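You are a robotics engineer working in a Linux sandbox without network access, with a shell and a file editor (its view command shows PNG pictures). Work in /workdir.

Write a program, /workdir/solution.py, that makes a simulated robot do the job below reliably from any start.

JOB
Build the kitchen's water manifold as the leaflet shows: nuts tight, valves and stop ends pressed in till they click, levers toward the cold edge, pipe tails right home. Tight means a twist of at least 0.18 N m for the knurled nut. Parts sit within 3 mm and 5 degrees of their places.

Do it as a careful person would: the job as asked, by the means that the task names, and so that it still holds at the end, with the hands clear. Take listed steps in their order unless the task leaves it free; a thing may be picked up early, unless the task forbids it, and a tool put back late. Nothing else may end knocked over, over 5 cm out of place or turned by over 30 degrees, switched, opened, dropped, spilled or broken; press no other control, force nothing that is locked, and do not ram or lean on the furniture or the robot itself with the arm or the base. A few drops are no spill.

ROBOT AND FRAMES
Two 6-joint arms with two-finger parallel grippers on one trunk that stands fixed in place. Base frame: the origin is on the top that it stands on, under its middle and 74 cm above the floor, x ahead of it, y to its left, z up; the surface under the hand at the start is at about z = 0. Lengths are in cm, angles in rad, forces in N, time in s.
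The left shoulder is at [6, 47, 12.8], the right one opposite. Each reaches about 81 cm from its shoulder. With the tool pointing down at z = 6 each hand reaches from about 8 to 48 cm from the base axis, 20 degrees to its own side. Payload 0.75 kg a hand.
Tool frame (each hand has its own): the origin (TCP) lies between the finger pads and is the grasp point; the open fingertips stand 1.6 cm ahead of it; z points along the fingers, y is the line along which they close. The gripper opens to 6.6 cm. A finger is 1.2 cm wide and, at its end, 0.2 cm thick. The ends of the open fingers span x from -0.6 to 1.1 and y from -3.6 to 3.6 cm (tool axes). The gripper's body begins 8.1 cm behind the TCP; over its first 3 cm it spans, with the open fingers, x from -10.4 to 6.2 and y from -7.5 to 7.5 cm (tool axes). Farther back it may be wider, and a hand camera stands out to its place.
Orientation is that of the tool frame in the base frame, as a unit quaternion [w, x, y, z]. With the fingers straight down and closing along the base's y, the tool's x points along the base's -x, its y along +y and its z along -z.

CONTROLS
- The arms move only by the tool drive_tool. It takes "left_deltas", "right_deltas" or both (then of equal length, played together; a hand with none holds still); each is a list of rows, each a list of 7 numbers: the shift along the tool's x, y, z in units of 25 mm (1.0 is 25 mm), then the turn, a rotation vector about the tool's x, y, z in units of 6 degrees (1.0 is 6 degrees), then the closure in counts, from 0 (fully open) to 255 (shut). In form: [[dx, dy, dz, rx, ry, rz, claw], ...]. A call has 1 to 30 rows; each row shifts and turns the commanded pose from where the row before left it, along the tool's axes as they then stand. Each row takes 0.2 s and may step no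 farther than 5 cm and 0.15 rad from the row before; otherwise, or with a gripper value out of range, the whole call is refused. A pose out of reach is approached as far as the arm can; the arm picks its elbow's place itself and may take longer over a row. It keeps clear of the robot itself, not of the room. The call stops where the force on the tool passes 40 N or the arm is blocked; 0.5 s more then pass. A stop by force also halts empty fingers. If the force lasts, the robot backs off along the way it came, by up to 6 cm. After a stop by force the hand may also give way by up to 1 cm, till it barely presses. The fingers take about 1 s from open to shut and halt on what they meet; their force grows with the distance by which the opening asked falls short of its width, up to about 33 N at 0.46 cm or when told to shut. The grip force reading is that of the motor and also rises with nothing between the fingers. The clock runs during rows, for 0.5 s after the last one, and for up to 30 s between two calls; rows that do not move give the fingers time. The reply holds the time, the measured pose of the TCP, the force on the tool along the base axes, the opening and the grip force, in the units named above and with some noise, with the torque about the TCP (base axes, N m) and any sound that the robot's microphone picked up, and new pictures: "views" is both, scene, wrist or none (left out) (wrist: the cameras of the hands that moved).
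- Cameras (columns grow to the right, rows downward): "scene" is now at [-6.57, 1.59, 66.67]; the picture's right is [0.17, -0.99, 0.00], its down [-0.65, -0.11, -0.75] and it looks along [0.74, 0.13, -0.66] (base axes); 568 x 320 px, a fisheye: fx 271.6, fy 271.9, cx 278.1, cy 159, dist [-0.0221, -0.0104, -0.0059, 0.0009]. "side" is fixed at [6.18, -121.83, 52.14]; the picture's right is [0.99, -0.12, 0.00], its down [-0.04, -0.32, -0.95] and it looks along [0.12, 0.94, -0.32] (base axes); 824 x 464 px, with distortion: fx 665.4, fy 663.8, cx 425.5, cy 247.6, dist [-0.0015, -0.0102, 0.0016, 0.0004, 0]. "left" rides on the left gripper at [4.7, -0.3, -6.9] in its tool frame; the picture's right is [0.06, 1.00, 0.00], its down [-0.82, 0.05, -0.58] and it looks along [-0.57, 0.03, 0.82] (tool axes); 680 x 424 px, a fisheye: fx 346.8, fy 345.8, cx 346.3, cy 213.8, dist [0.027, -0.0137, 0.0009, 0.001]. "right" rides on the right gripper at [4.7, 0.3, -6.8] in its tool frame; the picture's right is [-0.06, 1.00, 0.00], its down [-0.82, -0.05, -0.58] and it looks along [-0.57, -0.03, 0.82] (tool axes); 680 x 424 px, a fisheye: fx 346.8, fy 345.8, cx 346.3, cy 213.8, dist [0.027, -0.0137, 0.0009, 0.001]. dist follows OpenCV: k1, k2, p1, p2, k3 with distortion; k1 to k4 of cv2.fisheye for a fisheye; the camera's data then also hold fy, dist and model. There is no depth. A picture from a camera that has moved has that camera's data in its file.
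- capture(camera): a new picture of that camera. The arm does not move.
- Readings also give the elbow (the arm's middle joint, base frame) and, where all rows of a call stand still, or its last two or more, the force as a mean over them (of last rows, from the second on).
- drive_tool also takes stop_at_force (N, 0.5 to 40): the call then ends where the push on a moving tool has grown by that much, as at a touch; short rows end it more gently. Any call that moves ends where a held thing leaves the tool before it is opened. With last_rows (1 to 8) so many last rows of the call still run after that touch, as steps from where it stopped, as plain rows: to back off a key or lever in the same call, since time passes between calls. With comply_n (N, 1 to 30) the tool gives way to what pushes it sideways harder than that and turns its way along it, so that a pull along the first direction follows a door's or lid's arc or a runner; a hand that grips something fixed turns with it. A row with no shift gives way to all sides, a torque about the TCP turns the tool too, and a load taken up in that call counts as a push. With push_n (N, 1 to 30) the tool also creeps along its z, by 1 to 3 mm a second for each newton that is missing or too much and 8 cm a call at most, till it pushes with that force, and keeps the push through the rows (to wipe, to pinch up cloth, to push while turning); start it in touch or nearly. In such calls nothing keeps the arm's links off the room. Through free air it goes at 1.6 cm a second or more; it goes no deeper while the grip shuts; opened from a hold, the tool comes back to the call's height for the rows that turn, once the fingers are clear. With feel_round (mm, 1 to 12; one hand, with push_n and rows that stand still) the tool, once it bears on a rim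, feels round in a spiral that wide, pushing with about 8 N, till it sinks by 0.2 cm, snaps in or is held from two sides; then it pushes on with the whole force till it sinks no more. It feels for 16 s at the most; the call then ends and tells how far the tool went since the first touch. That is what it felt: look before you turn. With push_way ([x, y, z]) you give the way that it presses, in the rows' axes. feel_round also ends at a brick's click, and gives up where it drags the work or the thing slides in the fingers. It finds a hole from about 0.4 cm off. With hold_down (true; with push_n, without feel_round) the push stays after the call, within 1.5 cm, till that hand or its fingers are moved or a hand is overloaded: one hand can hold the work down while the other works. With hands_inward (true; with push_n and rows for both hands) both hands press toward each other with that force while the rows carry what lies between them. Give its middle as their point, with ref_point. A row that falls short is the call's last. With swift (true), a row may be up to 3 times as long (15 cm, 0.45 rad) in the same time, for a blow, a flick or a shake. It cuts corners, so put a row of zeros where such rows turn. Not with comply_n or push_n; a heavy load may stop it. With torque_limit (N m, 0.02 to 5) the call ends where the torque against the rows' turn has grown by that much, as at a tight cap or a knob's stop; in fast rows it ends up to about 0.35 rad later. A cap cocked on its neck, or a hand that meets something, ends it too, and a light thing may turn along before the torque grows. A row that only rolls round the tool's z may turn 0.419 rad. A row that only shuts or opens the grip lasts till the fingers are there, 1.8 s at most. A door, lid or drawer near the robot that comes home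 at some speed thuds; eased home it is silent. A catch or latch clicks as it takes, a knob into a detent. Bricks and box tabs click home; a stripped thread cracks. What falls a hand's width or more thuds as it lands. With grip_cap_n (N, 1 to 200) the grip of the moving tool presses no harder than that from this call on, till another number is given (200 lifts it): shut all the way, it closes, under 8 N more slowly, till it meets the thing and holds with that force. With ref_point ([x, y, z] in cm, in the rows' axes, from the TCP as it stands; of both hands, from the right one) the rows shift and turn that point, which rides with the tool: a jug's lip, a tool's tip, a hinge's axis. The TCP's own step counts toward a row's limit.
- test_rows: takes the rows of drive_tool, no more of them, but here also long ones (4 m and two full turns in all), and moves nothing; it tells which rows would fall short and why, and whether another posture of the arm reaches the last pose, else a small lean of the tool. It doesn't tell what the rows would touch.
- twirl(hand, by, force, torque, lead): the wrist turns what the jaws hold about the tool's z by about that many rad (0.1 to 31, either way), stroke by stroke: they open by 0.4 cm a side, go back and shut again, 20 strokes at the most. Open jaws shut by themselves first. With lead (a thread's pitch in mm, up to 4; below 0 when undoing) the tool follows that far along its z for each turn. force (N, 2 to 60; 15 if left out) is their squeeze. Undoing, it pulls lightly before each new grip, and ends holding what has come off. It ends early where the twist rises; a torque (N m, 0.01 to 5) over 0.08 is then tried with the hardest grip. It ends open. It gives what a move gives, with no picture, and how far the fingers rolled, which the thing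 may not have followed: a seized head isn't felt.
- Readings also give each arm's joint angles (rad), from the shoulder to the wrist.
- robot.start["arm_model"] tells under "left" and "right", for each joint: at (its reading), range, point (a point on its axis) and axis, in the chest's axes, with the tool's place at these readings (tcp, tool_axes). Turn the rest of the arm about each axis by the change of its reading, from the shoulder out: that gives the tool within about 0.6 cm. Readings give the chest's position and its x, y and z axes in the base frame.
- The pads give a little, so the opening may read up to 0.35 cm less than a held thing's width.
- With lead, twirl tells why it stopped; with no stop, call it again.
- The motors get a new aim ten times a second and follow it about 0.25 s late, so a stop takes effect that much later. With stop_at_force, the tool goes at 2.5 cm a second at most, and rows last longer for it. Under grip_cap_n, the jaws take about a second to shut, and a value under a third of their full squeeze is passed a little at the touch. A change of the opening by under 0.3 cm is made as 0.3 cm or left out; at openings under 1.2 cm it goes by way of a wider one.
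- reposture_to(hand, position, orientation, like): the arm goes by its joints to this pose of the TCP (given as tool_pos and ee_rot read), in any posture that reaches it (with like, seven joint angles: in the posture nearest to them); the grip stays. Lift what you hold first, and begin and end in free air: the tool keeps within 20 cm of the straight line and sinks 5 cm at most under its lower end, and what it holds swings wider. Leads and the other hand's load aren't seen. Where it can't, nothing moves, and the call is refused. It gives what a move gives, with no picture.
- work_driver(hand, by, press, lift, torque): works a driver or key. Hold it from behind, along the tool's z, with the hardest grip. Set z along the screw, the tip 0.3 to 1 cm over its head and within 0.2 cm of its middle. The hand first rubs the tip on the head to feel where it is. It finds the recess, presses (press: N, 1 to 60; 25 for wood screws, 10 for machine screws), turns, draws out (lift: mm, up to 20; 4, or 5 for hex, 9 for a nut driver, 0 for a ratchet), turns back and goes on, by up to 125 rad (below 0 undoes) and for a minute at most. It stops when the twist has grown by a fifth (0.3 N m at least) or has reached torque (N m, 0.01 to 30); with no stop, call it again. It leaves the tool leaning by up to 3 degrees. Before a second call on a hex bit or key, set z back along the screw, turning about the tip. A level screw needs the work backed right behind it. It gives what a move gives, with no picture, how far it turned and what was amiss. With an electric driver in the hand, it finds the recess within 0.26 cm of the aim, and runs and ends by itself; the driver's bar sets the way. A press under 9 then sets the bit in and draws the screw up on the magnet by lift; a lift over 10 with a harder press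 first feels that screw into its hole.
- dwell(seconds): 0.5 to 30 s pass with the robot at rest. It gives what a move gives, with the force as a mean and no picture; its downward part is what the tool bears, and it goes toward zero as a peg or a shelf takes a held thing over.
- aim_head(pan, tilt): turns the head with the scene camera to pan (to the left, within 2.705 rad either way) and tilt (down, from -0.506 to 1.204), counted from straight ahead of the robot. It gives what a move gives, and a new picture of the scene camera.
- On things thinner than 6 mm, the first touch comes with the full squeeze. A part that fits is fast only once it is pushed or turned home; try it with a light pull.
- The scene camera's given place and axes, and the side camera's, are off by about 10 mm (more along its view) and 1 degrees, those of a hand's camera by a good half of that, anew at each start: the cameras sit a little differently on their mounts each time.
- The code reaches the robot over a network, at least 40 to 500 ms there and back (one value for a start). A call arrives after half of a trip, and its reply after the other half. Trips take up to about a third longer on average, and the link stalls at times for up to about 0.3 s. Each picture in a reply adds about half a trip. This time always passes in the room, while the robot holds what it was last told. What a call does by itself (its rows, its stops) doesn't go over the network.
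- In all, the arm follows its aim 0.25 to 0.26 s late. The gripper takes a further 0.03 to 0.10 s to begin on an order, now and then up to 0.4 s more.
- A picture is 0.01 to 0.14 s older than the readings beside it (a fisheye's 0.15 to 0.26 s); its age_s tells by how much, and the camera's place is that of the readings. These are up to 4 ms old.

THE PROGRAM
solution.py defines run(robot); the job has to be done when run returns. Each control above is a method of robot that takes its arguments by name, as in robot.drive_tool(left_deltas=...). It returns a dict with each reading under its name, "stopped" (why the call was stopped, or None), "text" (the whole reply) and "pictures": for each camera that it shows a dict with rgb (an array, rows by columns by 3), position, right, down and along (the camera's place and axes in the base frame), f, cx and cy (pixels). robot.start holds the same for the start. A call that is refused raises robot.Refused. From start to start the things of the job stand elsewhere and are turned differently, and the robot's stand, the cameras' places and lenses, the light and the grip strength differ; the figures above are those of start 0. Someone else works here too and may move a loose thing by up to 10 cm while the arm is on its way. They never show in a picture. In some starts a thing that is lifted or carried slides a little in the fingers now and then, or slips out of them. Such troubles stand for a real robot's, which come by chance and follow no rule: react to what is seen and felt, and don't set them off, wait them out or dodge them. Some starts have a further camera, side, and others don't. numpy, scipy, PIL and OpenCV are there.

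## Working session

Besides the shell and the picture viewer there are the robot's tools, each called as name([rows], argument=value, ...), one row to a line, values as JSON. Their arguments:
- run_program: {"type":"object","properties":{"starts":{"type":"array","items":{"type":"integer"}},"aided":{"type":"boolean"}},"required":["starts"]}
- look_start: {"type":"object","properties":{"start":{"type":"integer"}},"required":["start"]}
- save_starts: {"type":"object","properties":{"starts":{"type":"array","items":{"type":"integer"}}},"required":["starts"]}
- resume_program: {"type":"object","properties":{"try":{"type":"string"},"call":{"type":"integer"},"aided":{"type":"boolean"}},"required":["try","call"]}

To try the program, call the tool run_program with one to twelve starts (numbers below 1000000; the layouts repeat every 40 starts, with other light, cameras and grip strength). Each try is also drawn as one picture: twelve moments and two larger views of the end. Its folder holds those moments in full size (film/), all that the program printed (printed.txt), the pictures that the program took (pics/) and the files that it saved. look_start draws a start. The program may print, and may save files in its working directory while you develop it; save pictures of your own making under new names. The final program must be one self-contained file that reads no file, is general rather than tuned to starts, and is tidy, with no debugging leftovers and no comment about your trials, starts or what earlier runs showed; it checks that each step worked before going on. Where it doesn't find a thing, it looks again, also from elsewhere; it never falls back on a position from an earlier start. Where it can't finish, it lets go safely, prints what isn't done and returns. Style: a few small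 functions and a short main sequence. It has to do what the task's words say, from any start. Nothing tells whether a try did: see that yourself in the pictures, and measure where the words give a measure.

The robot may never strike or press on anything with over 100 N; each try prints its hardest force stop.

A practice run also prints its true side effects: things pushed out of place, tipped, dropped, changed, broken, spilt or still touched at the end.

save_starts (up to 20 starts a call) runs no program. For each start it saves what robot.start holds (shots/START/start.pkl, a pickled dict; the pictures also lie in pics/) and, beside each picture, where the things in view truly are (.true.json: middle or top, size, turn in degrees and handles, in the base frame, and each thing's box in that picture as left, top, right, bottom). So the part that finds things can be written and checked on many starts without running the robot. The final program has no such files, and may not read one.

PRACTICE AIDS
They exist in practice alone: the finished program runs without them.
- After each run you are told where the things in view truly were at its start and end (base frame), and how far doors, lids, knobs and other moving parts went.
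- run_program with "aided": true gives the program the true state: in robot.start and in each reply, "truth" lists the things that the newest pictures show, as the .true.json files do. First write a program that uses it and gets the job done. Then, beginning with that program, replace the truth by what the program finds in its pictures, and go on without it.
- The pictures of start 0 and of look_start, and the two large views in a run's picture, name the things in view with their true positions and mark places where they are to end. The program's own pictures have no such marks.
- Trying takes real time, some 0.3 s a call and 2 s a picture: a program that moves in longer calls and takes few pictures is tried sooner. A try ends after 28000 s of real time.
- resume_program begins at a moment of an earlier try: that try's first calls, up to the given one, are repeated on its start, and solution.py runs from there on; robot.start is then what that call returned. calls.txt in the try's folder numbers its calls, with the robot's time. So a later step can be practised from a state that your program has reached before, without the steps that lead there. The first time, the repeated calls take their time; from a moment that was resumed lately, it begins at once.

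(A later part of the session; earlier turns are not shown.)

```bash
cd /workdir; cat src/h_bench.py src/c_parts.py
```

```text
# ---------------------------------------------------------------- the bench and what is on it

# A seat's place is given on the plate. A part that is let down into it with the force may stop this much short.
# It is home when it looks no more than this much too high or, where no such height is given, when it has clicked.
NUTS, PUSH_FITS = 3, 4
Seat = namedtuple("Seat", "step name x y z yaw force short high")
SEATS = ([Seat(1, name, 0, y, FLOOR, 0, 6, 0.55, 0.3) for name, y in (("hot manifold", ROW), ("cold manifold", -ROW))]
         + [Seat(2, "clamp", x, 0, 3.1, np.pi / 2, 7, 0.5, 0.35) for x in (-STUD, STUD)]
         + [Seat(3, "nut", x, 0, 4.5, 0, 7, 1.4, 0.6) for x in (-STUD, STUD)]
         + [Seat(4, name, x, y, 4.28, 0, 12, 0.8, None)
            for name, y in (("red valve", ROW), ("blue valve", -ROW)) for x in PORTS[:3]]
         + [Seat(5, "stop end", PORTS[3], y, 4.28, 0, 12, 0.8, None) for y in (ROW, -ROW)]
         + [Seat(6, "pipe", x, y, 8.3, 0, 7, 0.8, 0.3) for y in (ROW, -ROW) for x in PORTS[:3]])

AREA = ((8, 56), (-60, 64))
LOOKOUTS = {"left": [(32, 54, -90), (32, 40, -90), (32, 27, -80), (40, 38, 0), (29, 34, -20), (24, 12, -55)],
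            "right": [(27, -48, 85), (27, -35, 90), (27, -22, 80), (29, -40, 10), (25, -24, 35), (24, -6, 60)]}
ROBOT = ([rod(4.7, (0, 4.5)), rod(3.7, (0, 11))]
         + [block((-20, 2 - k / 2), (-1.9, 1.9), (0, 12 + 1.5 * k)) for k in range(20)]
         + [rod(radius, (0, top), at=shift(6, y)) for y in (47, -47) for radius, top in ((10.3, 2), (9.3, 14), (5, 40))])
TRAY_AND_LEAFLET = ([block((11, 32), (-17, 13), (0, 7)), block((14, 30), (-15, 11), (7, 11))]
                    + [block((17.5 + x, 40), (16, 51), (0, 1.43 * (x + 1))) for x in range(14)])


def middle(thing):
    return apply(thing.pose, (thing.low + thing.high) / 2)


def upright(thing):
    return thing.pose[2, 2] > 0.9


def best_views(views, point, count=3):
    def worth(view):
        return view.sample(view.pixels(point[None, None]), view.clear)[0, 0] * unit(point - view.pose[:3, 3])[2] ** 6
    return sorted(views, key=worth, reverse=True)[:count]


def overlap(a, b):
    return b.distance(apply(a.pose, np.linspace(a.low, a.high, 11)[3:8])).min() < 0.1


class Bench:
    """What is known of the things on the bench."""

    def __init__(self, arms):
        self.arms, self.failures = arms, 0
        self.fixtures = [Thing("robot", ROBOT, np.eye(4))]
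        self.plate, self.rack, self.loose, self.fitted = None, None, [], {}

    def assembly(self):
        return [self.plate, *self.fitted.values()]

    def things(self, *but):
        return [thing for thing in [*self.assembly(), self.rack, *self.loose] if thing and thing not in but]

    def obstacles(self, *but):
        return self.things(*but) + self.fixtures

    def missing(self, name):
        return KINDS[name].count - sum(thing.name == name for thing in self.things())

    def seat_pose(self, seat):
        return self.plate.pose @ shift(seat.x, seat.y, seat.z) @ turn(z=seat.yaw)

    def due_seats(self):
        """The empty seats of the leaflet's first unfinished step, those farthest from the rack's arm first."""
        empty = [seat for seat in SEATS if seat not in self.fitted]
        return sorted((seat for seat in empty if seat.step == empty[0].step),
                      key=lambda seat: -norm(self.seat_pose(seat)[:3, 3] - self.arms[1].shoulder))

    def seat_of(self, part):
        """The due seat that the part has entered, if any."""
        for seat in self.due_seats():
            offset = inv(self.seat_pose(seat)) @ part.pose
            near = norm(offset[:2, 3]) < 0.6 and offset[2, 3] < max(1.15, seat.short)
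            if seat.name == part.name and offset[2, 2] > 0.98 and near:
                return seat
        return None

    def accept(self, seat, part):
        self.loose.remove(part)
        self.fitted[seat] = part
        for arm in self.arms:
            arm.clicked = False

    def holes(self):
        return apply(self.rack.pose, np.insert(HOLES, 2, 0, 1))

    def bare_spots(self, points, relief):
        """Poses on the bench, between the arms, at which the points stay clear of everything."""
        poses = [self.rack.pose @ shift(x, y) @ turn(z=yaw)
                 for x in range(-15, 16, 3) for y in range(16, 41, 3) for yaw in turns(30)]
        return np.array([pose for pose in poses if relief.headroom(apply(pose, points), 1.5).min() > -0.1]).reshape(-1, 4, 4)

    def stands(self, kind, relief):
        """The poses in which a part can be set aside: in an empty hole of the rack, or on the bare bench."""
        if kind.name not in PEG_FEET:
            return self.bare_spots(kind.points, relief)
        spots = self.holes()[relief.headroom(self.holes(), 0.6) > -RACK_TOP - 0.1] + PEG_FEET[kind.name] * UP
        return np.array([shift(*spot) @ turn(z=yaw) for spot in spots for yaw in turns(30)]).reshape(-1, 4, 4)

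    def may_rest(self, thing, relief):
        if upright(thing) and thing.name in PEG_FEET:
            return norm((self.holes() - thing.pose[:3, 3]) / (1, 1, 1.8), axis=1).min() < 1.3
        heights = relief.headroom(apply(thing.pose, KINDS[thing.name].points))
        return np.median(heights) > 0 and heights.min() < 1.9

    def confirm(self, guess, views):
        """The guess fitted to the views, or None if they do not bear it out."""
        thing = fit(guess, best_views(views, middle(guess)), self.things(), (0.06, 0.06, 0.3, 1, 1, 0.4), frame=shift(*middle(guess)))
        if thing.support < 0.5 or thing.seen < 40:
            return None
        thing.support += 0.1 * (upright(thing) and thing.name != "clamp")
        thing.pose = shift(z=max(0, -apply(thing.pose, KINDS[thing.name].points)[:, 2].min())) @ thing.pose
        return thing

    def candidates(self, kind, views, floor):
        relief = Relief(self.obstacles(*self.loose))
        for rest, marks, yaws in kind.rests:
            shape = Thing(kind.name, kind.solids, shift(z=floor) @ rest)
            found = search(shape, [(colour, floor + height) for colour, height in marks], views, AREA, yaws, 80)
            guesses = [guess for guess in (shape.at(pose) for _, pose in found) if self.may_rest(guess, relief)]
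            for guess in guesses[:kind.count + 3]:
                if (thing := self.confirm(guess, views)) and self.may_rest(thing, relief):
                    yield thing
        for seat in self.due_seats() if self.failures and not floor else []:
            for height in (0, 0.8) if seat.name == kind.name else []:
                thing = self.confirm(Thing(kind.name, kind.solids, shift(z=height) @ self.seat_pose(seat)), views)
                if thing and self.seat_of(thing):
                    yield thing

    def find_plate(self, views):
        """Follows the plate, with all that is on it, if it was moved."""
        def attempt(pose):
            return fit(whole.at(pose), best_views(views, pose[:3, 3], 2), [], (0.003, 0.003, 0.1, 1, 1, 0.1))

        whole = joined(self.assembly())
        if attempt(whole.pose).support < 0.4:
            area = [(centre - 14, centre + 14) for centre in whole.pose[:2, 3]]
            marks = PLATE_MARKS + [("brass", 2.7)] * bool(self.fitted)
            poses = [whole.pose] + [pose for _, pose in search(whole.at(np.eye(4)), marks, views, area, turns(3), 4)]
            self.displace(self.assembly(), max(map(attempt, poses), key=lambda seen: seen.support).pose)

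    def find_rack(self, views):
        shape = Thing("rack", rack(), np.eye(4))
        found = search(shape, [("hole", RACK_TOP + 0.01)], views, ((12, 44), (-48, -8)), np.arange(-20, 21, 2) * DEG, 1)
        if not found:
            raise Mishap("the rack is not to be seen")
        if not self.rack:
            self.fixtures.append(Thing("tray and leaflet", TRAY_AND_LEAFLET, found[0][1]))
        self.rack = shape.at(found[0][1])

    def recognise(self, views):
        """Takes the best-supported candidates that do not overlap as the loose parts."""
        self.find_plate(views)
        self.find_rack(views)
        self.loose = []
        for floor in 0, RACK_TOP, 4:
            found = [thing for kind in KINDS.values() if self.missing(kind.name)
                     for thing in self.candidates(kind, views, floor)]
            for thing in sorted(found, key=lambda thing: -thing.support):
                note("   cand", thing.name, thing.support, thing.seen, middle(thing), thing.pose[2, 2])
                rivals = self.loose if self.seat_of(thing) else self.things(self.rack, self.plate)
                if (self.missing(thing.name) and not any(overlap(thing, known) or overlap(known, thing) for known in rivals)
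                        and self.confirm(thing, views)):
                    self.loose.append(thing)
        note("SURVEY missing", {name: self.missing(name) for name in KINDS if self.missing(name)})

    def displace(self, things, pose):
        """Moves the things, as one, so that the first has this pose; returns that motion."""
        motion = pose @ inv(things[0].pose)
        for thing in things:
            thing.pose = motion @ thing.pose
        return motion

    def locate(self, things, view):
        """Moves the things, which rest on the bench as one, to where the view shows them, as far as it shows that
        surely; returns the motion."""
        whole = joined(things)
        seen = best_fit(whole, view, self.things(*things), (0.003, 0.003, 0.03, 0.5, 0.5, 0.1), whole.pose)
        sure = np.linalg.solve(seen.certainty + np.diag([1, 1, 1, 600, 600, 1]), seen.certainty @ gap(whole.pose, seen.pose))
        note("  locate", whole.name, seen.support, seen.seen, gap(whole.pose, seen.pose) / U, sure[3:5])
        if seen.support < 0.35:
            raise Mishap(f"the {whole.name} is not where it was")
        return self.displace(things, whole.pose @ step(sure))

    def centred(self, place, site, view):
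        """The place, moved into line with the bore that is to take the part, if the view shows one there."""
        bores = [(apply(thing.pose, solid.middle), thing, solid) for thing in site for solid in thing.solids
                 if solid.colour == "hole" and solid.radius > 0.7]
        for centre, host, bore in bores:
            aside = (place[:3, 3] - centre) * (1, 1, 0)
            if norm(aside) < 0.8:
                mouth = Thing("mouth", [solid for solid in host.solids if solid.distance(bore.middle) < 0.25],
                              shift(*aside) @ host.pose)
                seen = fit(mouth, [view], self.things(host), (0.002, 0.002, 0.002, 0.2, 0.2, 0.02), 0.4, shift(*centre))
                note("  mouth", seen.support, seen.seen, (seen.pose - mouth.pose)[:3, 3])
                if seen.support > 0.6:
                    return shift(*apply(seen.pose, bore.middle) - centre - aside) @ place
        return place


# ---------------------------------------------------------------- the parts, each in its own frame

def fingers(opening):
    solids = []
    for side in (1, -1):
        tip = [(0.93, -0.03, 1.6), (-0.1, -0.03, 1.6), (0.93, 0.15, 1.5), (-0.1, 0.15, 1.5)]
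        waist = [(1.44, 1.6, -1.4), (-1.25, 0.31, -1.4), (1.3, 0.0, -1.4), (-1.0, 1.6, -1.4)]
        root = [(2.5, 4.2, -6.2), (-3.1, 0.85, -6.2), (2.0, 0.6, -6.2), (-2.5, 4.2, -6.2)]
        for corners, sharp in ((tip + waist, True), (waist + root, False)):
            solids.append(Solid([(x, side * (opening / 2 + y), z) for x, y, z in corners], "black", sharp))
    return solids


HAND_BODY = [block((-3.5, 3.5), (-7.5, 7.5), (-11, -8.1)), block((3, 6.2), (-2, 2), (-11, -5.5)),
             block((-10.4, -3.5), (-3, 3), (-14, -10.3)), rod(4.5, (-24, -11), sides=8)]


@cache
def hand_points(opening):
    return np.vstack([skin(fingers(opening)[::2], 0.6), skin(fingers(opening)[1::2], 1.2), skin(HAND_BODY, 2.5)])


PORTS, ROW, STUD, FLOOR = (-7.2, -2.4, 2.4, 7.2), 4.0, 10.8, 1.4


def plate():
    solids = [block((-13.5, 13.5), (-8.5, 8.5), (0, 0.8), "white", False)]
    for side, colour in ((1, "red"), (-1, "blue")):
        solids += [block((-8.5, 8.5), side * np.array(ys), (0.8, 0.82), colour) for ys in ((2.6, 5.4), (6.7, 8.1))]
        solids.append(rod(0.3, (0.8, 5.4), "white", False, shift(x=side * STUD), 8))
        for xs in (9.6, 12.1), (-12.1, -9.6):
            solids += [block(xs, side * (ROW + np.array(ys)), (0.8, top), "black", False)
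                       for ys, top in (((-2, -1.35), 2.8), ((-1.35, 1.35), FLOOR), ((1.35, 2), 2.8))]
        solids += [block(xs, side * (ROW + np.array([-2, 2])), (0.8, top), "black", False)
                   for xs, top in (((-12.5, -12.1), 1.7), ((12.1, 12.5), 2.8))]
    return solids


def manifold(colour):
    section = [(a * y, 1.3 + b * z) for a in (1, -1) for b in (1, -1) for y, z in ((1.3, 0.87), (0.87, 1.3))]
    along = shift(z=1.3) @ turn(y=np.pi / 2) @ turn(z=np.pi / 6)
    solids = [Solid([(x, y, z) for x in (-12, 12) for y, z in section], "brass"),
              rod(0.75, (-13.2, -12), "brass", False, along, 8), rod(1.3, (-15.25, -13.2), colour, True, along, 6)]
    for x in PORTS:
        solids += [rod(1.19, (3.85, 4.3), colour, True, shift(x)), rod(1.05, (2.6, 3.85), "brass", False, shift(x), 12)]
    return solids


def clamp():
    solids = [block((-5.8, 5.8), (-1, 1), (1.38, 1.4), "white"), block((-5.8, 5.8), (-1, 1), (0.92, 1.38)),
              block((-5.4, 5.4), (-1, 1), (0.9, 0.92), "white"), rod(0.35, (1.4, 1.41), "hole"), rod(0.35, (0.89, 0.9), "hole")]
    for xs in (-5.8, -5.4), (5.4, 5.8):
        solids += [block(xs, (-1, 1), (0.02, 0.92)), block(xs, (-1, 1), (0, 0.02), "white")]
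    return solids


def nut():
    return [rod(1.245, (0.5, 1.6), "black"), rod(0.7, (0, 0.5), "black"), rod(0.31, (1.6, 1.61), "hole"),
            rod(0.31, (-0.01, 0), "hole")]


LEVER = [block((-0.35, 0.35), (-2.35, -1.8), (2.15, 4.75), "white"), block((-0.35, 0.35), (-1.8, -1.2), (2.5, 3.3), "white", False)]


def valve(colour):
    return [rod(0.75, (0, 1.5), "white"), rod(1.27, (1.5, 5.4), colour), rod(1.32, (5.4, 5.85), "white"),
            rod(1.27, (5.85, 6), colour), rod(0.79, (6, 6.01), "hole"), *LEVER]


def stop_end():
    return [rod(1.19, (1.5, 3), "black"), rod(0.75, (0, 1.5), "black")]


def pipe():
    return [rod(0.755, (0, 7), "copper"), rod(0.65, (7, 7.01), "hole"), rod(0.65, (-0.01, 0), "hole")]


HOLES, RACK_TOP = [(6.4 * i, 5.4 * k) for i in range(-1, 2) for k in range(-2, 3)], 2.5


def rack():
    return ([block((-9.6, 9.6), (-13.5, 13.5), (0, RACK_TOP))]
            + [rod(0.85, (RACK_TOP, RACK_TOP + 0.02), "hole", True, shift(*hole), 16) for hole in HOLES])
```

```bash
cd /workdir; cat src/a_geom.py src/b_shapes.py src/d_sight.py
```

```text
"""Builds the water manifold of the leaflet. Lengths in cm, poses as 4 x 4 matrices in the base frame."""
from collections import namedtuple
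from contextlib import suppress
from functools import cache, cached_property
from itertools import product

import cv2
import numpy as np
from numpy.linalg import inv, norm
from scipy.spatial import ConvexHull
from scipy.spatial.transform import Rotation

DEG = np.pi / 180
UP = np.array([0.0, 0.0, 1.0])


class Mishap(Exception):
    """A step did not go as planned."""


# ---------------------------------------------------------------- poses

def turn(x=0.0, y=0.0, z=0.0):
    out = np.eye(4)
    out[:3, :3] = cv2.Rodrigues(np.array([x, y, z], float))[0]
    return out


def shift(x=0.0, y=0.0, z=0.0):
    out = np.eye(4)
    out[:3, 3] = x, y, z
    return out


def step(six):
    """The pose given by a rotation vector and a shift."""
    return shift(*six[3:]) @ turn(*six[:3])


def gap(a, b):
    """The step that leads from pose a to pose b, in a's axes."""
    d = inv(a) @ b
    return np.r_[Rotation.from_matrix(d[:3, :3]).as_rotvec(), d[:3, 3]]


def apply(pose, points):
    return np.asarray(points, float) @ pose[:3, :3].T + pose[:3, 3]


def unit(v):
    return v / (norm(v, axis=-1, keepdims=True) + 1e-12)


def heading(v):
    return np.arctan2(v[1], v[0])


def turns(every, span=360):
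    return np.arange(0, span, every) * DEG


def improve(misses, x, spread, slack):
    """One robust least-squares step for x, which is expected within spread of 0; also the data's certainty."""
    now = misses(x)
    slopes = np.array([misses(x + 1e-4 * nudge) - now for nudge in np.eye(len(x))]).T / 1e-4
    weights = 1 / (4 * (slack ** 2 + now ** 2))
    certainty = slopes.T @ (slopes * weights[:, None])
    return x - np.linalg.solve(certainty + np.diag(spread ** -2.0), slopes.T @ (now * weights) + x / spread ** 2), certainty


def hand_pose(point, azimuth, lean=0.0):
    """A tool at the point with its fingers down, leaning so that they point toward the azimuth."""
    return shift(*point) @ turn(z=azimuth) @ turn(y=np.pi - lean)

# ---------------------------------------------------------------- shapes

COLOURS = {"red": (200, 45, 45), "blue": (45, 85, 170), "copper": (165, 75, 35), "brass": (190, 140, 30),
           "white": (200, 200, 200), "black": (45, 45, 45), "hole": (5, 5, 5), "wood": (200, 165, 115)}


class Solid:
    """A convex piece of a thing. Its outline is sought in the pictures unless it is not sharp."""

    def __init__(self, corners, colour=None, sharp=True):
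        self.corners, self.colour, self.sharp = np.array(corners, float), colour, sharp and colour is not None
        self.faces = np.unique(ConvexHull(self.corners).equations.round(5), axis=0)
        self.middle = self.corners.mean(0)
        self.radius = norm(self.corners - self.middle, axis=1).max()

    def distance(self, points):
        return (points @ self.faces[:, :3].T + self.faces[:, 3]).max(-1)

    def entry(self, eye, rays):
        """How far each ray runs before it meets the solid."""
        near = np.flatnonzero(norm(np.cross(rays, self.middle - eye), axis=1) < self.radius)
        slope = rays[near] @ self.faces[:, :3].T + 1e-12
        run = -(self.faces[:, :3] @ eye + self.faces[:, 3]) / slope
        enter, leave = np.where(slope < 0, run, 0).max(1), np.where(slope > 0, run, np.inf).min(1)
        out = np.full(len(rays), np.inf)
        out[near] = np.where(enter < leave, enter, np.inf)
        return out

    def outline(self, eye, spacing):
        """Points on the outline as seen from the eye, and the outward normals there."""
        look = unit(self.middle - eye)
        offsets = self.corners - eye
        if (offsets @ look).min() < 0.1:
            return np.zeros((0, 3)), np.zeros((0, 3))
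        flat = offsets @ np.linalg.svd(look[None])[2][1:].T / (offsets @ look)[:, None]
        ring = cv2.convexHull(flat.astype(np.float32), returnPoints=False).ravel()
        first, second = self.corners[ring], self.corners[np.roll(ring, -1)]
        across = np.cross(unit(first - eye), unit(second - eye))
        run = np.r_[0, np.cumsum(norm(across, axis=1))]
        side, share = np.divmod(np.interp(np.arange(spacing / 2, run[-1], spacing), run, np.arange(len(run))), 1)
        side = side.astype(int)
        normals = unit(across * -np.sign(across @ look)[:, None])
        return first[side] + share[:, None] * (second - first)[side], normals[side]


def block(xs, ys, zs, colour=None, sharp=True):
    return Solid([(x, y, z) for x in xs for y in ys for z in zs], colour, sharp)


def rod(radius, zs, colour=None, sharp=True, at=np.eye(4), sides=24):
    angles = np.arange(sides) * 2 * np.pi / sides
    return Solid(apply(at, [(radius * np.cos(a), radius * np.sin(a), z) for a in angles for z in zs]), colour, sharp)


class Thing:
    def __init__(self, name, solids, pose):
        self.name, self.solids, self.pose = name, solids, pose
        corners = np.vstack([solid.corners for solid in solids])
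        self.low, self.high = corners.min(0), corners.max(0)

    def at(self, pose):
        return Thing(self.name, self.solids, pose)

    def distance(self, points, colour=None):
        local = apply(inv(self.pose), points)
        return np.min([s.distance(local) for s in self.solids if colour in (None, s.colour)], axis=0)


def skin(solids, spacing):
    """Points all over the solids, about this far apart."""
    points = [solid.corners for solid in solids]
    for corners in points[:]:
        pairs = corners[ConvexHull(corners).simplices[:, [[0, 1], [1, 2], [2, 0]]].reshape(-1, 2)]
        points += [np.linspace(a, b, 2 + int(norm(b - a) / spacing)) for a, b in pairs]
    points = np.vstack(points)
    return points[np.unique(np.round(points / spacing), axis=0, return_index=True)[1]]


def joined(things):
    """The things as one, in the frame of the first."""
    first = things[0]
    return Thing(first.name, [Solid(apply(inv(first.pose) @ thing.pose, solid.corners), solid.colour, solid.sharp)
                              for thing in things for solid in thing.solids], first.pose)


class Relief:
    """The height of whatever stands on the bench, cell by cell."""
    CELL, CORNER, SIZE = 0.15, np.float32([-20, -75]), (640, 1000)

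    def __init__(self, things):
        self.tops = {0: np.zeros(self.SIZE[::-1], np.float32)}
        pieces = [apply(thing.pose, solid.corners) for thing in things for solid in thing.solids]
        for corners in sorted(pieces, key=lambda corners: corners[:, 2].max()):
            cv2.fillConvexPoly(self.tops[0], cv2.convexHull(self.cells(corners)), corners[:, 2].max())

    def cells(self, points):
        return np.clip((points[..., :2] - self.CORNER) / self.CELL, 0, np.float32(self.SIZE) - 1).astype(np.int32)

    def headroom(self, points, margin=0):
        """How high each point is above the highest thing within the margin."""
        if margin not in self.tops:
            size = 2 * round(margin / self.CELL) + 1
            self.tops[margin] = cv2.dilate(self.tops[0], cv2.getStructuringElement(cv2.MORPH_ELLIPSE, (size, size)))
        cells = self.cells(points)
        return points[..., 2] - self.tops[margin][cells[..., 1], cells[..., 0]]

    def crowding(self, tools, points):
        """A price for each tool pose, which grows as the tool's points come near to things."""
        prices, points = np.zeros(len(tools)), np.float32(points)
        for chunk in np.array_split(np.arange(len(tools)), 1 + len(tools) // 500):
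            placed = points @ np.float32(tools[chunk, :3, :3].swapaxes(1, 2)) + np.float32(tools[chunk, None, :3, 3])
            placed[..., 2] += 0.15 + 0.15 * np.minimum(points[:, 2], 0)
            for margin, price in (0.9, 0.15), (0.6, 0.4), (0.3, 1.2), (0.15, 3), (0, np.inf):
                near = self.headroom(placed, margin).min(1) < 0
                chunk, placed = chunk[near], placed[near]
                prices[chunk] = price
        return prices


# ---------------------------------------------------------------- sight

def picture_pose(picture):
    u, _, v = np.linalg.svd(np.array([picture["right"], picture["down"], picture["along"]]).T)
    return shift(*picture["position"]) @ turn(*Rotation.from_matrix(u @ v).as_rotvec())


def contrast(inner, outer):
    """Weights of red, green and blue that tell one colour from another beside it, whatever the shade."""
    a, b = unit(np.array(COLOURS[inner], float)), unit(np.array(COLOURS[outer or "wood"], float))
    if inner == outer:
        return np.zeros(3)
    if inner in ("black", "hole"):
        return -b / 2
    if outer in ("black", "hole"):
        return a / 2
    return unit(a - (a @ b) * b)


class View:
    """A hand camera's picture, with the readings that belong to it."""

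    def __init__(self, arm):
        self.arm, self.joints, self.reading, self.opening = arm, arm.joints, arm.reading, arm.opening
        self.picture = arm.reply["pictures"][arm.side]
        self.rgb = self.picture["rgb"].astype(np.float32)
        self.told, self.likenesses = picture_pose(self.picture), {}
        self.place()

    def place(self):
        correction = self.arm.correction(self.joints)
        self.pose, self.tool = correction @ self.told @ self.arm.mount, correction @ self.reading
        self.fingers = Thing("fingers", fingers(self.opening), self.tool)
        self.clear = self.shows(np.indices(self.rgb.shape[:2])[::-1].transpose(1, 2, 0)).astype(np.float32)
        for solid in self.fingers.solids:
            rim = self.pixels(apply(self.tool, solid.outline(apply(inv(self.tool), self.pose[:3, 3]), 0.02)[0]))
            if len(rim):
                cv2.fillPoly(self.clear, [rim.astype(np.int32)], 0)

    def pixels(self, points):
        p, local = self.picture, (points - self.pose[:3, 3]) @ self.pose[:3, :3]
        radius = norm(local[..., :2], axis=-1, keepdims=True) + 1e-9
        angle = np.arctan2(radius, local[..., 2:])
        bent = angle * np.polyval([*p["dist"][::-1], 1], np.minimum(angle, 1.4) ** 2)
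        return local[..., :2] * bent / radius * (p["f"], p["fy"]) + (p["cx"], p["cy"])

    def shows(self, pixels):
        size = np.array(self.rgb.shape[1::-1])
        return ((pixels > 4) & (pixels < size - 5)).all(-1) & (norm(pixels - size / 2, axis=-1) < 0.53 * size[0])

    def sample(self, pixels, image=None):
        return cv2.remap(self.rgb if image is None else image, pixels.astype(np.float32), None, cv2.INTER_LINEAR,
                         borderMode=cv2.BORDER_REPLICATE)

    def cast(self, points, things):
        """For the rays toward these points: the solids that they meet first, and how far away."""
        solids, runs = [None], [np.full(len(points), 1e3)]
        for thing in things:
            eye = apply(inv(thing.pose), self.pose[:3, 3])
            rays = unit(points - self.pose[:3, 3]) @ thing.pose[:3, :3]
            solids += thing.solids
            runs += [solid.entry(eye, rays) for solid in thing.solids]
        return np.array(solids)[np.argmin(runs, 0)], np.min(runs, 0)


class Edges:
    """The visible outline of a thing in one view, and where the picture has it."""

    def __init__(self, view, thing, others):
        self.view = view
        eye, focal = apply(inv(thing.pose), view.pose[:3, 3]), view.picture["f"]
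        sharp = [solid for solid in thing.solids if solid.sharp]
        outlines = [solid.outline(eye, 4 / focal) for solid in sharp]
        owners = np.repeat(sharp, [len(points) for points, _ in outlines])
        points, normals = (np.vstack(column) for column in zip(*outlines))
        depth = norm(points - eye, axis=1)
        aside = normals * depth[:, None] / focal
        scene = [thing, *others] + [view.fingers] * (thing.name != "fingers")
        inner, _ = view.cast(apply(thing.pose, points - 1.5 * aside), scene)
        outer, run = view.cast(apply(thing.pose, points + 2 * aside), scene)
        weights = np.array([contrast(a.colour, b and b.colour) for a, b in zip(owners, outer)]).reshape(-1, 3)
        keep = (inner == owners) & (run > depth - 0.6) & weights.any(1)
        keep &= view.shows(view.pixels(apply(thing.pose, points)))
        self.points, self.aside, self.weights, self.owners = points[keep], aside[keep], weights[keep], owners[keep]
        self.scale = focal / np.median(depth) if len(depth) else 1

    def seek(self, pose, reach):
        """Looks for the strongest edge within reach (cm) of each point."""
        self.targets = self.view.pixels(apply(pose, self.points))
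        self.normals = unit(self.view.pixels(apply(pose, self.points + self.aside)) - self.targets)
        self.width = max(2.0, reach * self.scale)
        self.found = np.zeros(len(self.points), bool)
        if not len(self.points):
            return
        steps = np.arange(-self.width - 2, self.width + 2.01, 0.5)
        lines = self.targets[:, None] + steps[:, None] * self.normals[:, None]
        along = self.normals[:, None, ::-1] * (1, -1)
        profile = np.einsum("nlc,nc->nl", sum(self.view.sample(lines + k * along) for k in (-1, 0, 1)), self.weights)
        slope = cv2.GaussianBlur(np.gradient(profile, axis=1) / -1.5, (9, 1), 1.4)[:, 3:-3]
        peaks = (slope[:, 1:-1] >= slope[:, :-2]) & (slope[:, 1:-1] >= slope[:, 2:])
        best = np.argmax(slope[:, 1:-1] * peaks * (1 - 0.4 * abs(steps[4:-4]) / self.width), 1)
        before, peak, after = (slope[np.arange(len(best)), best + k] for k in range(3))
        offset = steps[4 + best] + np.clip(0.25 * (before - after) / (before - 2 * peak + after - 1e-9), -0.5, 0.5)
        self.targets = self.targets + offset[:, None] * self.normals
        self.found = (peak > 2) & (peak >= before) & (peak >= after)

    def misses(self, pose):
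        return ((self.view.pixels(apply(pose, self.points)) - self.targets) * self.normals).sum(1)[self.found]


def fit(thing, views, others, give, reach=0.7, frame=None):
    """A copy of the thing, moved till its outline lies on the pictures' edges; give tells how freely it may turn
    about and shift along the frame's axes, or its own. Its support is the share of the outline that was found."""
    def misses(six):
        return np.concatenate([edge.misses(frame @ step(six) @ local) for edge in edges])

    frame = thing.pose if frame is None else frame
    fitted, local, six = thing.at(thing.pose), inv(frame) @ thing.pose, np.zeros(6)
    for share in (1, 0.7, 0.4, 0.2, 0.1, 0.1):
        edges = [Edges(view, fitted, others) for view in views]
        for edge in edges:
            edge.seek(fitted.pose, share * reach)
        slack = np.concatenate([np.full(edge.found.sum(), max(0.6, edge.width / 4)) for edge in edges])
        for _ in range(4):
            six, fitted.certainty = improve(misses, six, np.array(give), slack)
        fitted.pose = frame @ step(six) @ local
    fitted.seen = sum(len(edge.points) for edge in edges)
    fitted.support = (abs(misses(six)) < 2 * slack).sum() / (fitted.seen + 5)
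    return fitted


def best_fit(thing, view, others, give, frame, motions=(), enough=0):
    """The better of a wide and a narrow fit. Where its support is not enough, the thing is also sought after each
    of the frame's motions."""
    def attempt(motion, reach=0.7):
        return fit(thing.at(frame @ motion @ inv(frame) @ thing.pose), [view], others, give, reach, frame)

    near = max((attempt(np.eye(4), reach) for reach in (0.7, 0.25)), key=lambda seen: seen.support)
    far = max(map(attempt, motions), key=lambda seen: seen.support) if near.support < enough else near
    return far if far.support > near.support + 0.08 and far.seen > near.seen / 2 else near


def lever_turn(part, view, others):
    """The turn about its axis that brings a valve's lever to where the view surely shows it; else no turn."""
    if LEVER[0] not in part.solids or abs(unit(part.pose[:3, 3] - view.pose[:3, 3]) @ part.pose[:3, 0]) > 0.7:
        return np.eye(4)
    body, offers = Thing("body", part.solids[:-len(LEVER)], part.pose), [(0.3, 0)]
    for angle in np.arange(-45, 46, 9) * DEG:
        seen = fit(Thing("lever", LEVER, part.pose @ turn(z=angle)), [view], [body, *others],
                   (0.001, 0.001, 0.15, 0.02, 0.02, 0.02), 0.35)
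        angle = gap(part.pose, seen.pose)[2]
        offers.append((seen.support - 0.15 * abs(angle), angle))
    note("  lever", max(offers)[0], max(offers)[1] / DEG)
    return turn(z=max(offers)[1])


def likeness(view, colour):
    """A picture that is 1 where the view has this colour, and 0 where it has not."""
    if colour not in view.likenesses:
        red, green, blue = np.log(cv2.GaussianBlur(view.rgb, (0, 0), 0.7) + 15).transpose(2, 0, 1)
        warm, cool = red - green, blue - green
        around = cv2.medianBlur(np.uint8(np.clip(128 + 200 * (cool - warm), 0, 255)), 61) / 200 - 0.64
        bright = cv2.medianBlur(np.uint8(40 * red), 61) / 40
        tests = {"red": [warm - 0.5, 2 * (cool + 0.35)], "blue": [cool - warm - 0.6],
                 "copper": [warm - 0.42, -0.25 - cool], "brass": [-0.7 - cool, 0.6 - warm],
                 "white": [1.5 * (cool - warm - around - 0.1), 0.35 - abs(cool - warm), green - bright + 0.5],
                 "black": [bright - 0.45 - red, 0.4 - abs(cool - warm)],
                 "hole": [np.maximum(bright - 0.35 - green, warm - 0.42)]}[colour]
        view.likenesses[colour] = np.clip(0.5 + np.min(tests, 0) / 0.25, 0, 1).astype(np.float32)
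    return view.likenesses[colour]


def filling(views, colour, points):
    """How well each point of a grid has the colour in the views that show it, steep views counting most."""
    total, seen = 0, 0.01
    for view in views:
        pixels = view.pixels(points)
        weight = view.sample(pixels, view.clear) * unit(points - view.pose[:3, 3])[..., 2] ** 6
        total, seen = total + weight * view.sample(pixels, likeness(view, colour)), seen + weight
    return (total / seen).astype(np.float32)


def search(thing, marks, views, area, yaws, count):
    """Likely poses of a thing that may be shifted within the area and turned by any of the yaws.
    Each mark is a colour and a height at which the thing is cut and compared with the views."""
    cell = 0.25
    half = int((max(norm(apply(thing.pose, s.corners)[:, :2], axis=1).max() for s in thing.solids) + 1) / cell)
    own = np.stack(np.meshgrid(*[np.arange(-half, half + 1) * cell] * 2), -1)
    floor = np.stack(np.meshgrid(*(np.arange(low - half * cell, high + half * cell, cell) for low, high in area)), -1)
    scores = 0
    for colour, height in marks:
        inside = (thing.distance(np.insert(own, 2, height, -1), colour) < 0).astype(np.float32)
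        rim = cv2.dilate(inside, cv2.getStructuringElement(cv2.MORPH_ELLIPSE, (9, 9))) - inside
        pattern, filled = inside / inside.sum() - rim / rim.sum(), filling(views, colour, np.insert(floor, 2, height, -1))
        turned = (cv2.warpAffine(pattern, cv2.getRotationMatrix2D((half, half), -yaw / DEG, 1), pattern.shape) for yaw in yaws)
        scores = scores + np.array([cv2.matchTemplate(filled, one, cv2.TM_CCORR) for one in turned]) / len(marks)
    best, found = scores.max(0), []
    while len(found) < count and best.max() > 0.15:
        row, column = np.unravel_index(best.argmax(), best.shape)
        yaw = yaws[scores[:, row, column].argmax()]
        found.append((best.max(), shift(*floor[row + half, column + half]) @ turn(z=yaw) @ thing.pose))
        cv2.circle(best, (int(column), int(row)), 7, 0, -1)
    return found
```

```bash
cd /workdir; cat src/f_calib.py; cat dev/logger.py dev/full.py dev/build.sh dev/sub.py dev/n.sh; cat dev/x1.py
```

```text
# ---------------------------------------------------------------- calibration

WORKPLACE = np.array([28.0, 4.0, 0.0])
PLATE_MARKS = [("red", 0.81), ("blue", 0.81)]
MOUNT_SPREAD = np.array([0.5 * DEG] * 3 + [0.5, 0.5, 1.0])
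OFFSET_SPREAD = np.array([1.2, 0.4, 0.4, 3, 3, 3]) * DEG


def sight_fingers(view):
    starts = [view.fingers.at(view.tool @ shift(x, 0, z)) for x in (-0.7, 0.7) for z in (-1.6, 0, 1.6)]
    return max((fit(start, [view], [], [0.02] * 3 + [1] * 3, 1.0) for start in starts), key=lambda f: f.support)


def sight_plate(view, guess, doubt, yaws):
    area = [(middle - doubt, middle + doubt) for middle in guess.pose[:2, 3]]
    poses = search(guess.at(np.eye(4)), PLATE_MARKS, [view], area, yaws, 3)
    fits = [fit(guess.at(pose), [view], [], [0.1] * 3 + [2] * 3, 0.9) for _, pose in poses]
    return max((f for f in fits if f.support > 0.7 and f.seen > 100), key=lambda f: f.support * f.seen, default=None)


def adjust(arms, plate, sightings):
    """Finds the joint offsets, the camera mounts and the plate's pose that explain the sightings best."""
    def settle(x):
        plate.pose = flat @ shift(*x[:2]) @ turn(z=x[2])
        for arm, own in zip(arms, x[3:].reshape(-1, 12)):
            arm.offsets, arm.mount = own[:6], step(own[6:])

    def misses(x):
        settle(x)
        return np.concatenate([
            root @ gap(view.told @ view.arm.mount @ seen,
                       view.reading if name == "fingers" else inv(view.arm.correction(view.joints)) @ plate.pose)
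            for view, name, seen, root in sightings])

    flat = shift(*plate.pose[:2, 3]) @ turn(z=heading(plate.pose[:, 0]))
    spread = np.concatenate([[10, 10, 0.5]] + [OFFSET_SPREAD, MOUNT_SPREAD] * len(arms))
    x = np.zeros(len(spread))
    for _ in range(8):
        x, _ = improve(lambda x: misses(x) / 6, x, spread, 0.4)
    return misses(x)


def sighting(view, thing):
    floor = np.diag([0.1 * DEG] * 3 + [0.02] * 3) ** 2
    doubt = inv(thing.certainty + 1e-3 * np.eye(6)) + floor
    return view, thing.name, inv(view.pose) @ thing.pose, np.linalg.cholesky(inv(doubt)).T


def facing(target, azimuth, lean, distance, roll=0.0, slant=0.34):
    """A tool pose whose camera sees the target this far away, and by the slant off the fingers' direction."""
    pose = hand_pose((0, 0, 0), azimuth, lean) @ turn(x=roll)
    return shift(*(target - apply(pose, CAMERA + distance * np.array([-np.sin(slant), 0, np.cos(slant)])))) @ pose


TOUR = [(0, .45, 0), (-.7, .1, .3), (-1.5, -.1, -.3), (-1.6, .4, .2), (-.6, -.4, 0), (0, .1, -.35), (.7, -.3, .3),
        (1.6, .1, -.3), (1.5, -.4, .2), (.7, .5, 0), (.2, .6, .3), (-.4, .6, -.3)]


def calibrate(arms):
    """Each hand looks at its own fingers, and at the plate from many sides. Returns the plate."""
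    board, sightings, known = Thing("plate", plate(), shift(*WORKPLACE)), [], False
    for arm in arms:
        arm.move(arm.home)
    for arm in arms:
        views = []
        for swing, lean, roll in TOUR * 2:
            middle = board.pose[:3, 3]
            goal = arm.within_reach(facing(middle, heading(middle - arm.shoulder) + swing, lean, 27, roll))
            if len(views) == len(TOUR) or arm.room(goal) < 0 or (goal @ shift(z=-HAND))[0, 3] < 14:
                continue
            arm.move(goal, rest=2, views="wrist")
            view = View(arm)
            if len(views) < 2:
                sightings.append(sighting(view, sight_fingers(view)))
                adjust(arms, board, sightings)
                view.place()
            yaws = heading(board.pose[:, 0]) + np.arange(-8, 9, 4) * DEG if known else np.arange(0, 360, 5) * DEG
            seen = sight_plate(view, board, 7 if known else 20, yaws)
            if seen:
                board.pose, known = seen.pose, True
                views.append(view)
                sightings.append(sighting(view, seen))
                misses = adjust(arms, board, sightings)
                note("cal", arm.side, round(seen.support, 2), seen.seen, np.median(abs(misses)), abs(misses).max())
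        arm.move(arm.home)
    return board



import pickle, sys, time, traceback
np.set_printoptions(precision=2, suppress=True, linewidth=200)
class Logger:
    def __init__(s,robot):
        s._r=robot; s.start=robot.start; s.Refused=robot.Refused; s.log=[('start',{},s.strip(robot.start))]; s.truth=robot.start.get('truth'); s.n=0
    def strip(s,r):
        r=dict(r); r['pictures']={k:{a:b for a,b in v.items() if a!='rgb'} for k,v in r.get('pictures',{}).items()}; return r
    def __getattr__(s,n):
        def f(**kw):
            r=getattr(s._r,n)(**kw); s.log.append((n,kw,s.strip(r))); s.truth=r.get('truth',s.truth); s.n+=1; return r
        return f
    def save(s): pickle.dump(s.log,open('log.pkl','wb'))
LOG=[]
def run(robot):
    robot=Logger(robot); LOG.append(robot)
    try: main(robot)
    except Exception: note('CRASH',traceback.format_exc()); print(traceback.format_exc()[-500:])
    finally: robot.save(); print('calls',robot.n,'cpu %.0f'%time.process_time())
def note(*a):
    with open('notes.txt','a') as f: print(LOG[0].n+LOG[0].n0,*[round(float(x),2) if isinstance(x,(float,np.floating)) else x for x in a],file=f)
def checkpoint(B):
    if not B.rack: return
    r=B.arms[0].robot; T=lambda t:(t.name,t.pose)
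    pickle.dump(dict(arms=[{k:getattr(a,k) for k in ('offsets','mount','trim','claw','command','aim','lead','known','hold','width')}|{'held':B.loose.index(a.held) if a.held else None} for a in B.arms],plate=B.plate.pose,rack=B.rack.pose,behind=B.fixtures[1].pose,loose=[T(t) for t in B.loose],fitted={SEATS.index(s):T(t) for s,t in B.fitted.items()}),open('ck%d.pkl'%(r.n+r.n0),'wb'))
    note('checkpoint',len(B.fitted),'t=%.0f'%B.arms[0].robot.log[-1][2]['time'],'cpu=%.0f'%time.process_time()); r.save()
Logger.n0=0
def restore(robot,f):
    d=pickle.load(open('/workdir/runs/'+f,'rb')); arms=[Arm(robot,'left'),Arm(robot,'right')]; robot.n0=int(f.split('ck')[-1][:-4])
    B=Bench(arms); B.plate=Thing('plate',plate(),d['plate']); B.rack=Thing('rack',rack(),d['rack']); B.fixtures.append(Thing('behind',TRAY_AND_LEAFLET,d['behind']))
    B.loose=[Thing(n,KINDS[n].solids,p) for n,p in d['loose']]; B.fitted={SEATS[k]:Thing(n,KINDS[n].solids,p) for k,(n,p) in d['fitted'].items()}
    for a,s in zip(arms,d['arms']): a.__dict__.update(s); a.held=None if s['held'] is None else B.loose[s['held']]
    pickle.dump({a.side:(a.offsets,a.mount) for a in arms}|{'plate':B.plate.pose},open('cal.pkl','wb'))
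    return B
def calibrated(B):
    pickle.dump({a.side:(a.offsets,a.mount) for a in B.arms}|{'plate':B.plate.pose},open('cal.pkl','wb')); note('calibrated')
U=np.array([DEG]*3+[1]*3)
def main(robot):
    build(Bench([Arm(robot, "left"), Arm(robot, "right")]))
#!/bin/bash
# usage: build.sh [experiment.py]
cd /workdir
if [ -n "$1" ]; then cat src/[a-x]_*.py dev/logger.py "$@" > solution.py; else cat src/*.py > solution.py; fi
import glob
def sub(a,b,n=1):
    fs=[f for f in glob.glob('/workdir/src/*.py') if a in open(f).read()]
    assert len(fs)==1,(fs,a)
    s=open(fs[0]).read(); assert n==0 or s.count(a)==1,(s.count(a),a); open(fs[0],'w').write(s.replace(a,b))
def func(name,new):
    """replace a top-level function or a method by name (def line prefix)"""
    import re
    hits=[]
    for f in glob.glob('/workdir/src/*.py'):
        s=open(f).read()
        for m in re.finditer(r'^( *)def %s\('%name,s,re.M): hits.append((f,s,m))
    assert len(hits)==1,(name,len(hits))
    f,s,m=hits[0]; ind=len(m.group(1))
    e=re.compile(r'\n+(?= {0,%d}[^ \n])|\n+\Z'%ind).search(s,m.end())
    open(f,'w').write(s[:m.start()]+new.strip('\n')+s[e.start():] if new.strip() else s[:m.start()]+s[e.end():])
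#!/bin/bash
# n.sh RUN FIRST LAST [exclude-regex]
awk -v a=$2 -v b=$3 '$1>=a && $1<=b' /workdir/runs/$1/notes.txt | grep -v -E "cand|settle|travel| cal |${4:-zzzz}" | sed -E 's/ +/ /g; s/\[ /[/g' | cut -c1-${W:-150}
def main(robot):
    arm=Arm(robot,'left'); goal=hand_pose((30,5,14),-0.9); q=arm.joints_for(goal)
    away=q-arm.joints_for(shift(*UP)@goal); hook=HOOK*np.array([1,-1,-1,1,1,1])
    arm.move(goal)
    def posture(q,lead):
        arm.aim,arm.lead=q,lead; arm.command=arm.forward(q+DRAG*lead-arm.sag(q)); arm.known=True; arm.align()
    def a(): arm.follow(arm.path([arm.pose_at(q+hook)],1.5)+[q+s*hook for s in np.linspace(1,0,8)])
    def a2(): arm.align(); a()
    def b(): posture(q+hook,np.sign(hook)); posture(q,-np.sign(hook))
    def c(): posture(q+hook,np.sign(hook)); posture(q+hook*.7,-np.sign(hook)); arm.follow([q+s*hook for s in np.linspace(.7,0,4)[1:]])
    def d(): posture(q+hook,np.sign(hook)); posture(q+hook*.3,-np.sign(hook)); posture(q,-np.sign(hook))
    def e(): posture(q+hook,np.sign(hook)); arm.drive(np.zeros((30,6))); arm.follow([q+s*hook for s in np.linspace(1,0,8)])
    def f(): posture(q+hook,np.sign(hook)); arm.follow([q+s*hook for s in np.linspace(1,0,8)])
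    for fn in a,a2,b,c,d,e,f:
        arm.align(); R=[]; t=arm.reply['time']
        for _ in range(12): fn(); R.append(gap(goal,arm.pose)/U)
        R=np.array(R); print(fn.__name__,'%.1fs'%((arm.reply['time']-t)/12),'mean',R.mean(0),'sd',R.std(0),'sd diff',np.diff(R,axis=0).std(0))
        note(fn.__name__,'\n',R)
```

```bash
cd /workdir; ls runs | tail -20; for d in runs/029*; do echo $d; cat $d/printed.txt | head -12; done
```

```text
027_start44
027_start45
027_start46
027_start48
027_start50
027_start57
027_start69
028_start100
028_start105
028_start114
028_start81
028_start82
028_start83
028_start84
028_start85
028_start86
028_start88
028_start90
028_start97
029_start0
runs/029_start0
a 2.6s mean [ 0.25 -0.46 -0.01  0.14 -0.07 -0.33] sd [0.13 0.11 0.1  0.08 0.05 0.07] sd diff [0.16 0.17 0.07 0.06 0.08 0.11]
a2 3.5s mean [ 0.17 -0.48  0.1   0.03  0.   -0.34] sd [0.08 0.13 0.13 0.05 0.06 0.08] sd diff [0.1  0.22 0.18 0.08 0.09 0.12]
b 1.8s mean [ 0.18 -0.6   0.1  -0.03 -0.05 -0.45] sd [0.16 0.08 0.07 0.02 0.02 0.02] sd diff [0.24 0.07 0.08 0.02 0.02 0.03]
c 3.0s mean [ 0.1  -0.44  0.12 -0.03 -0.03 -0.31] sd [0.1  0.08 0.13 0.05 0.06 0.07] sd diff [0.16 0.12 0.09 0.07 0.1  0.09]
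d 2.6s mean [ 0.04 -0.59  0.05  0.   -0.03 -0.37] sd [0.09 0.07 0.04 0.03 0.02 0.02] sd diff [0.11 0.08 0.08 0.04 0.04 0.02]
e 9.8s mean [ 0.04 -0.58  0.06  0.03 -0.01 -0.35] sd [0.1  0.11 0.14 0.06 0.04 0.05] sd diff [0.15 0.16 0.16 0.09 0.07 0.09]
f 3.1s mean [ 0.13 -0.46  0.06  0.04 -0.02 -0.33] sd [0.08 0.12 0.15 0.06 0.05 0.09] sd diff [0.13 0.15 0.24 0.08 0.08 0.11]
calls 201 cpu 1
```

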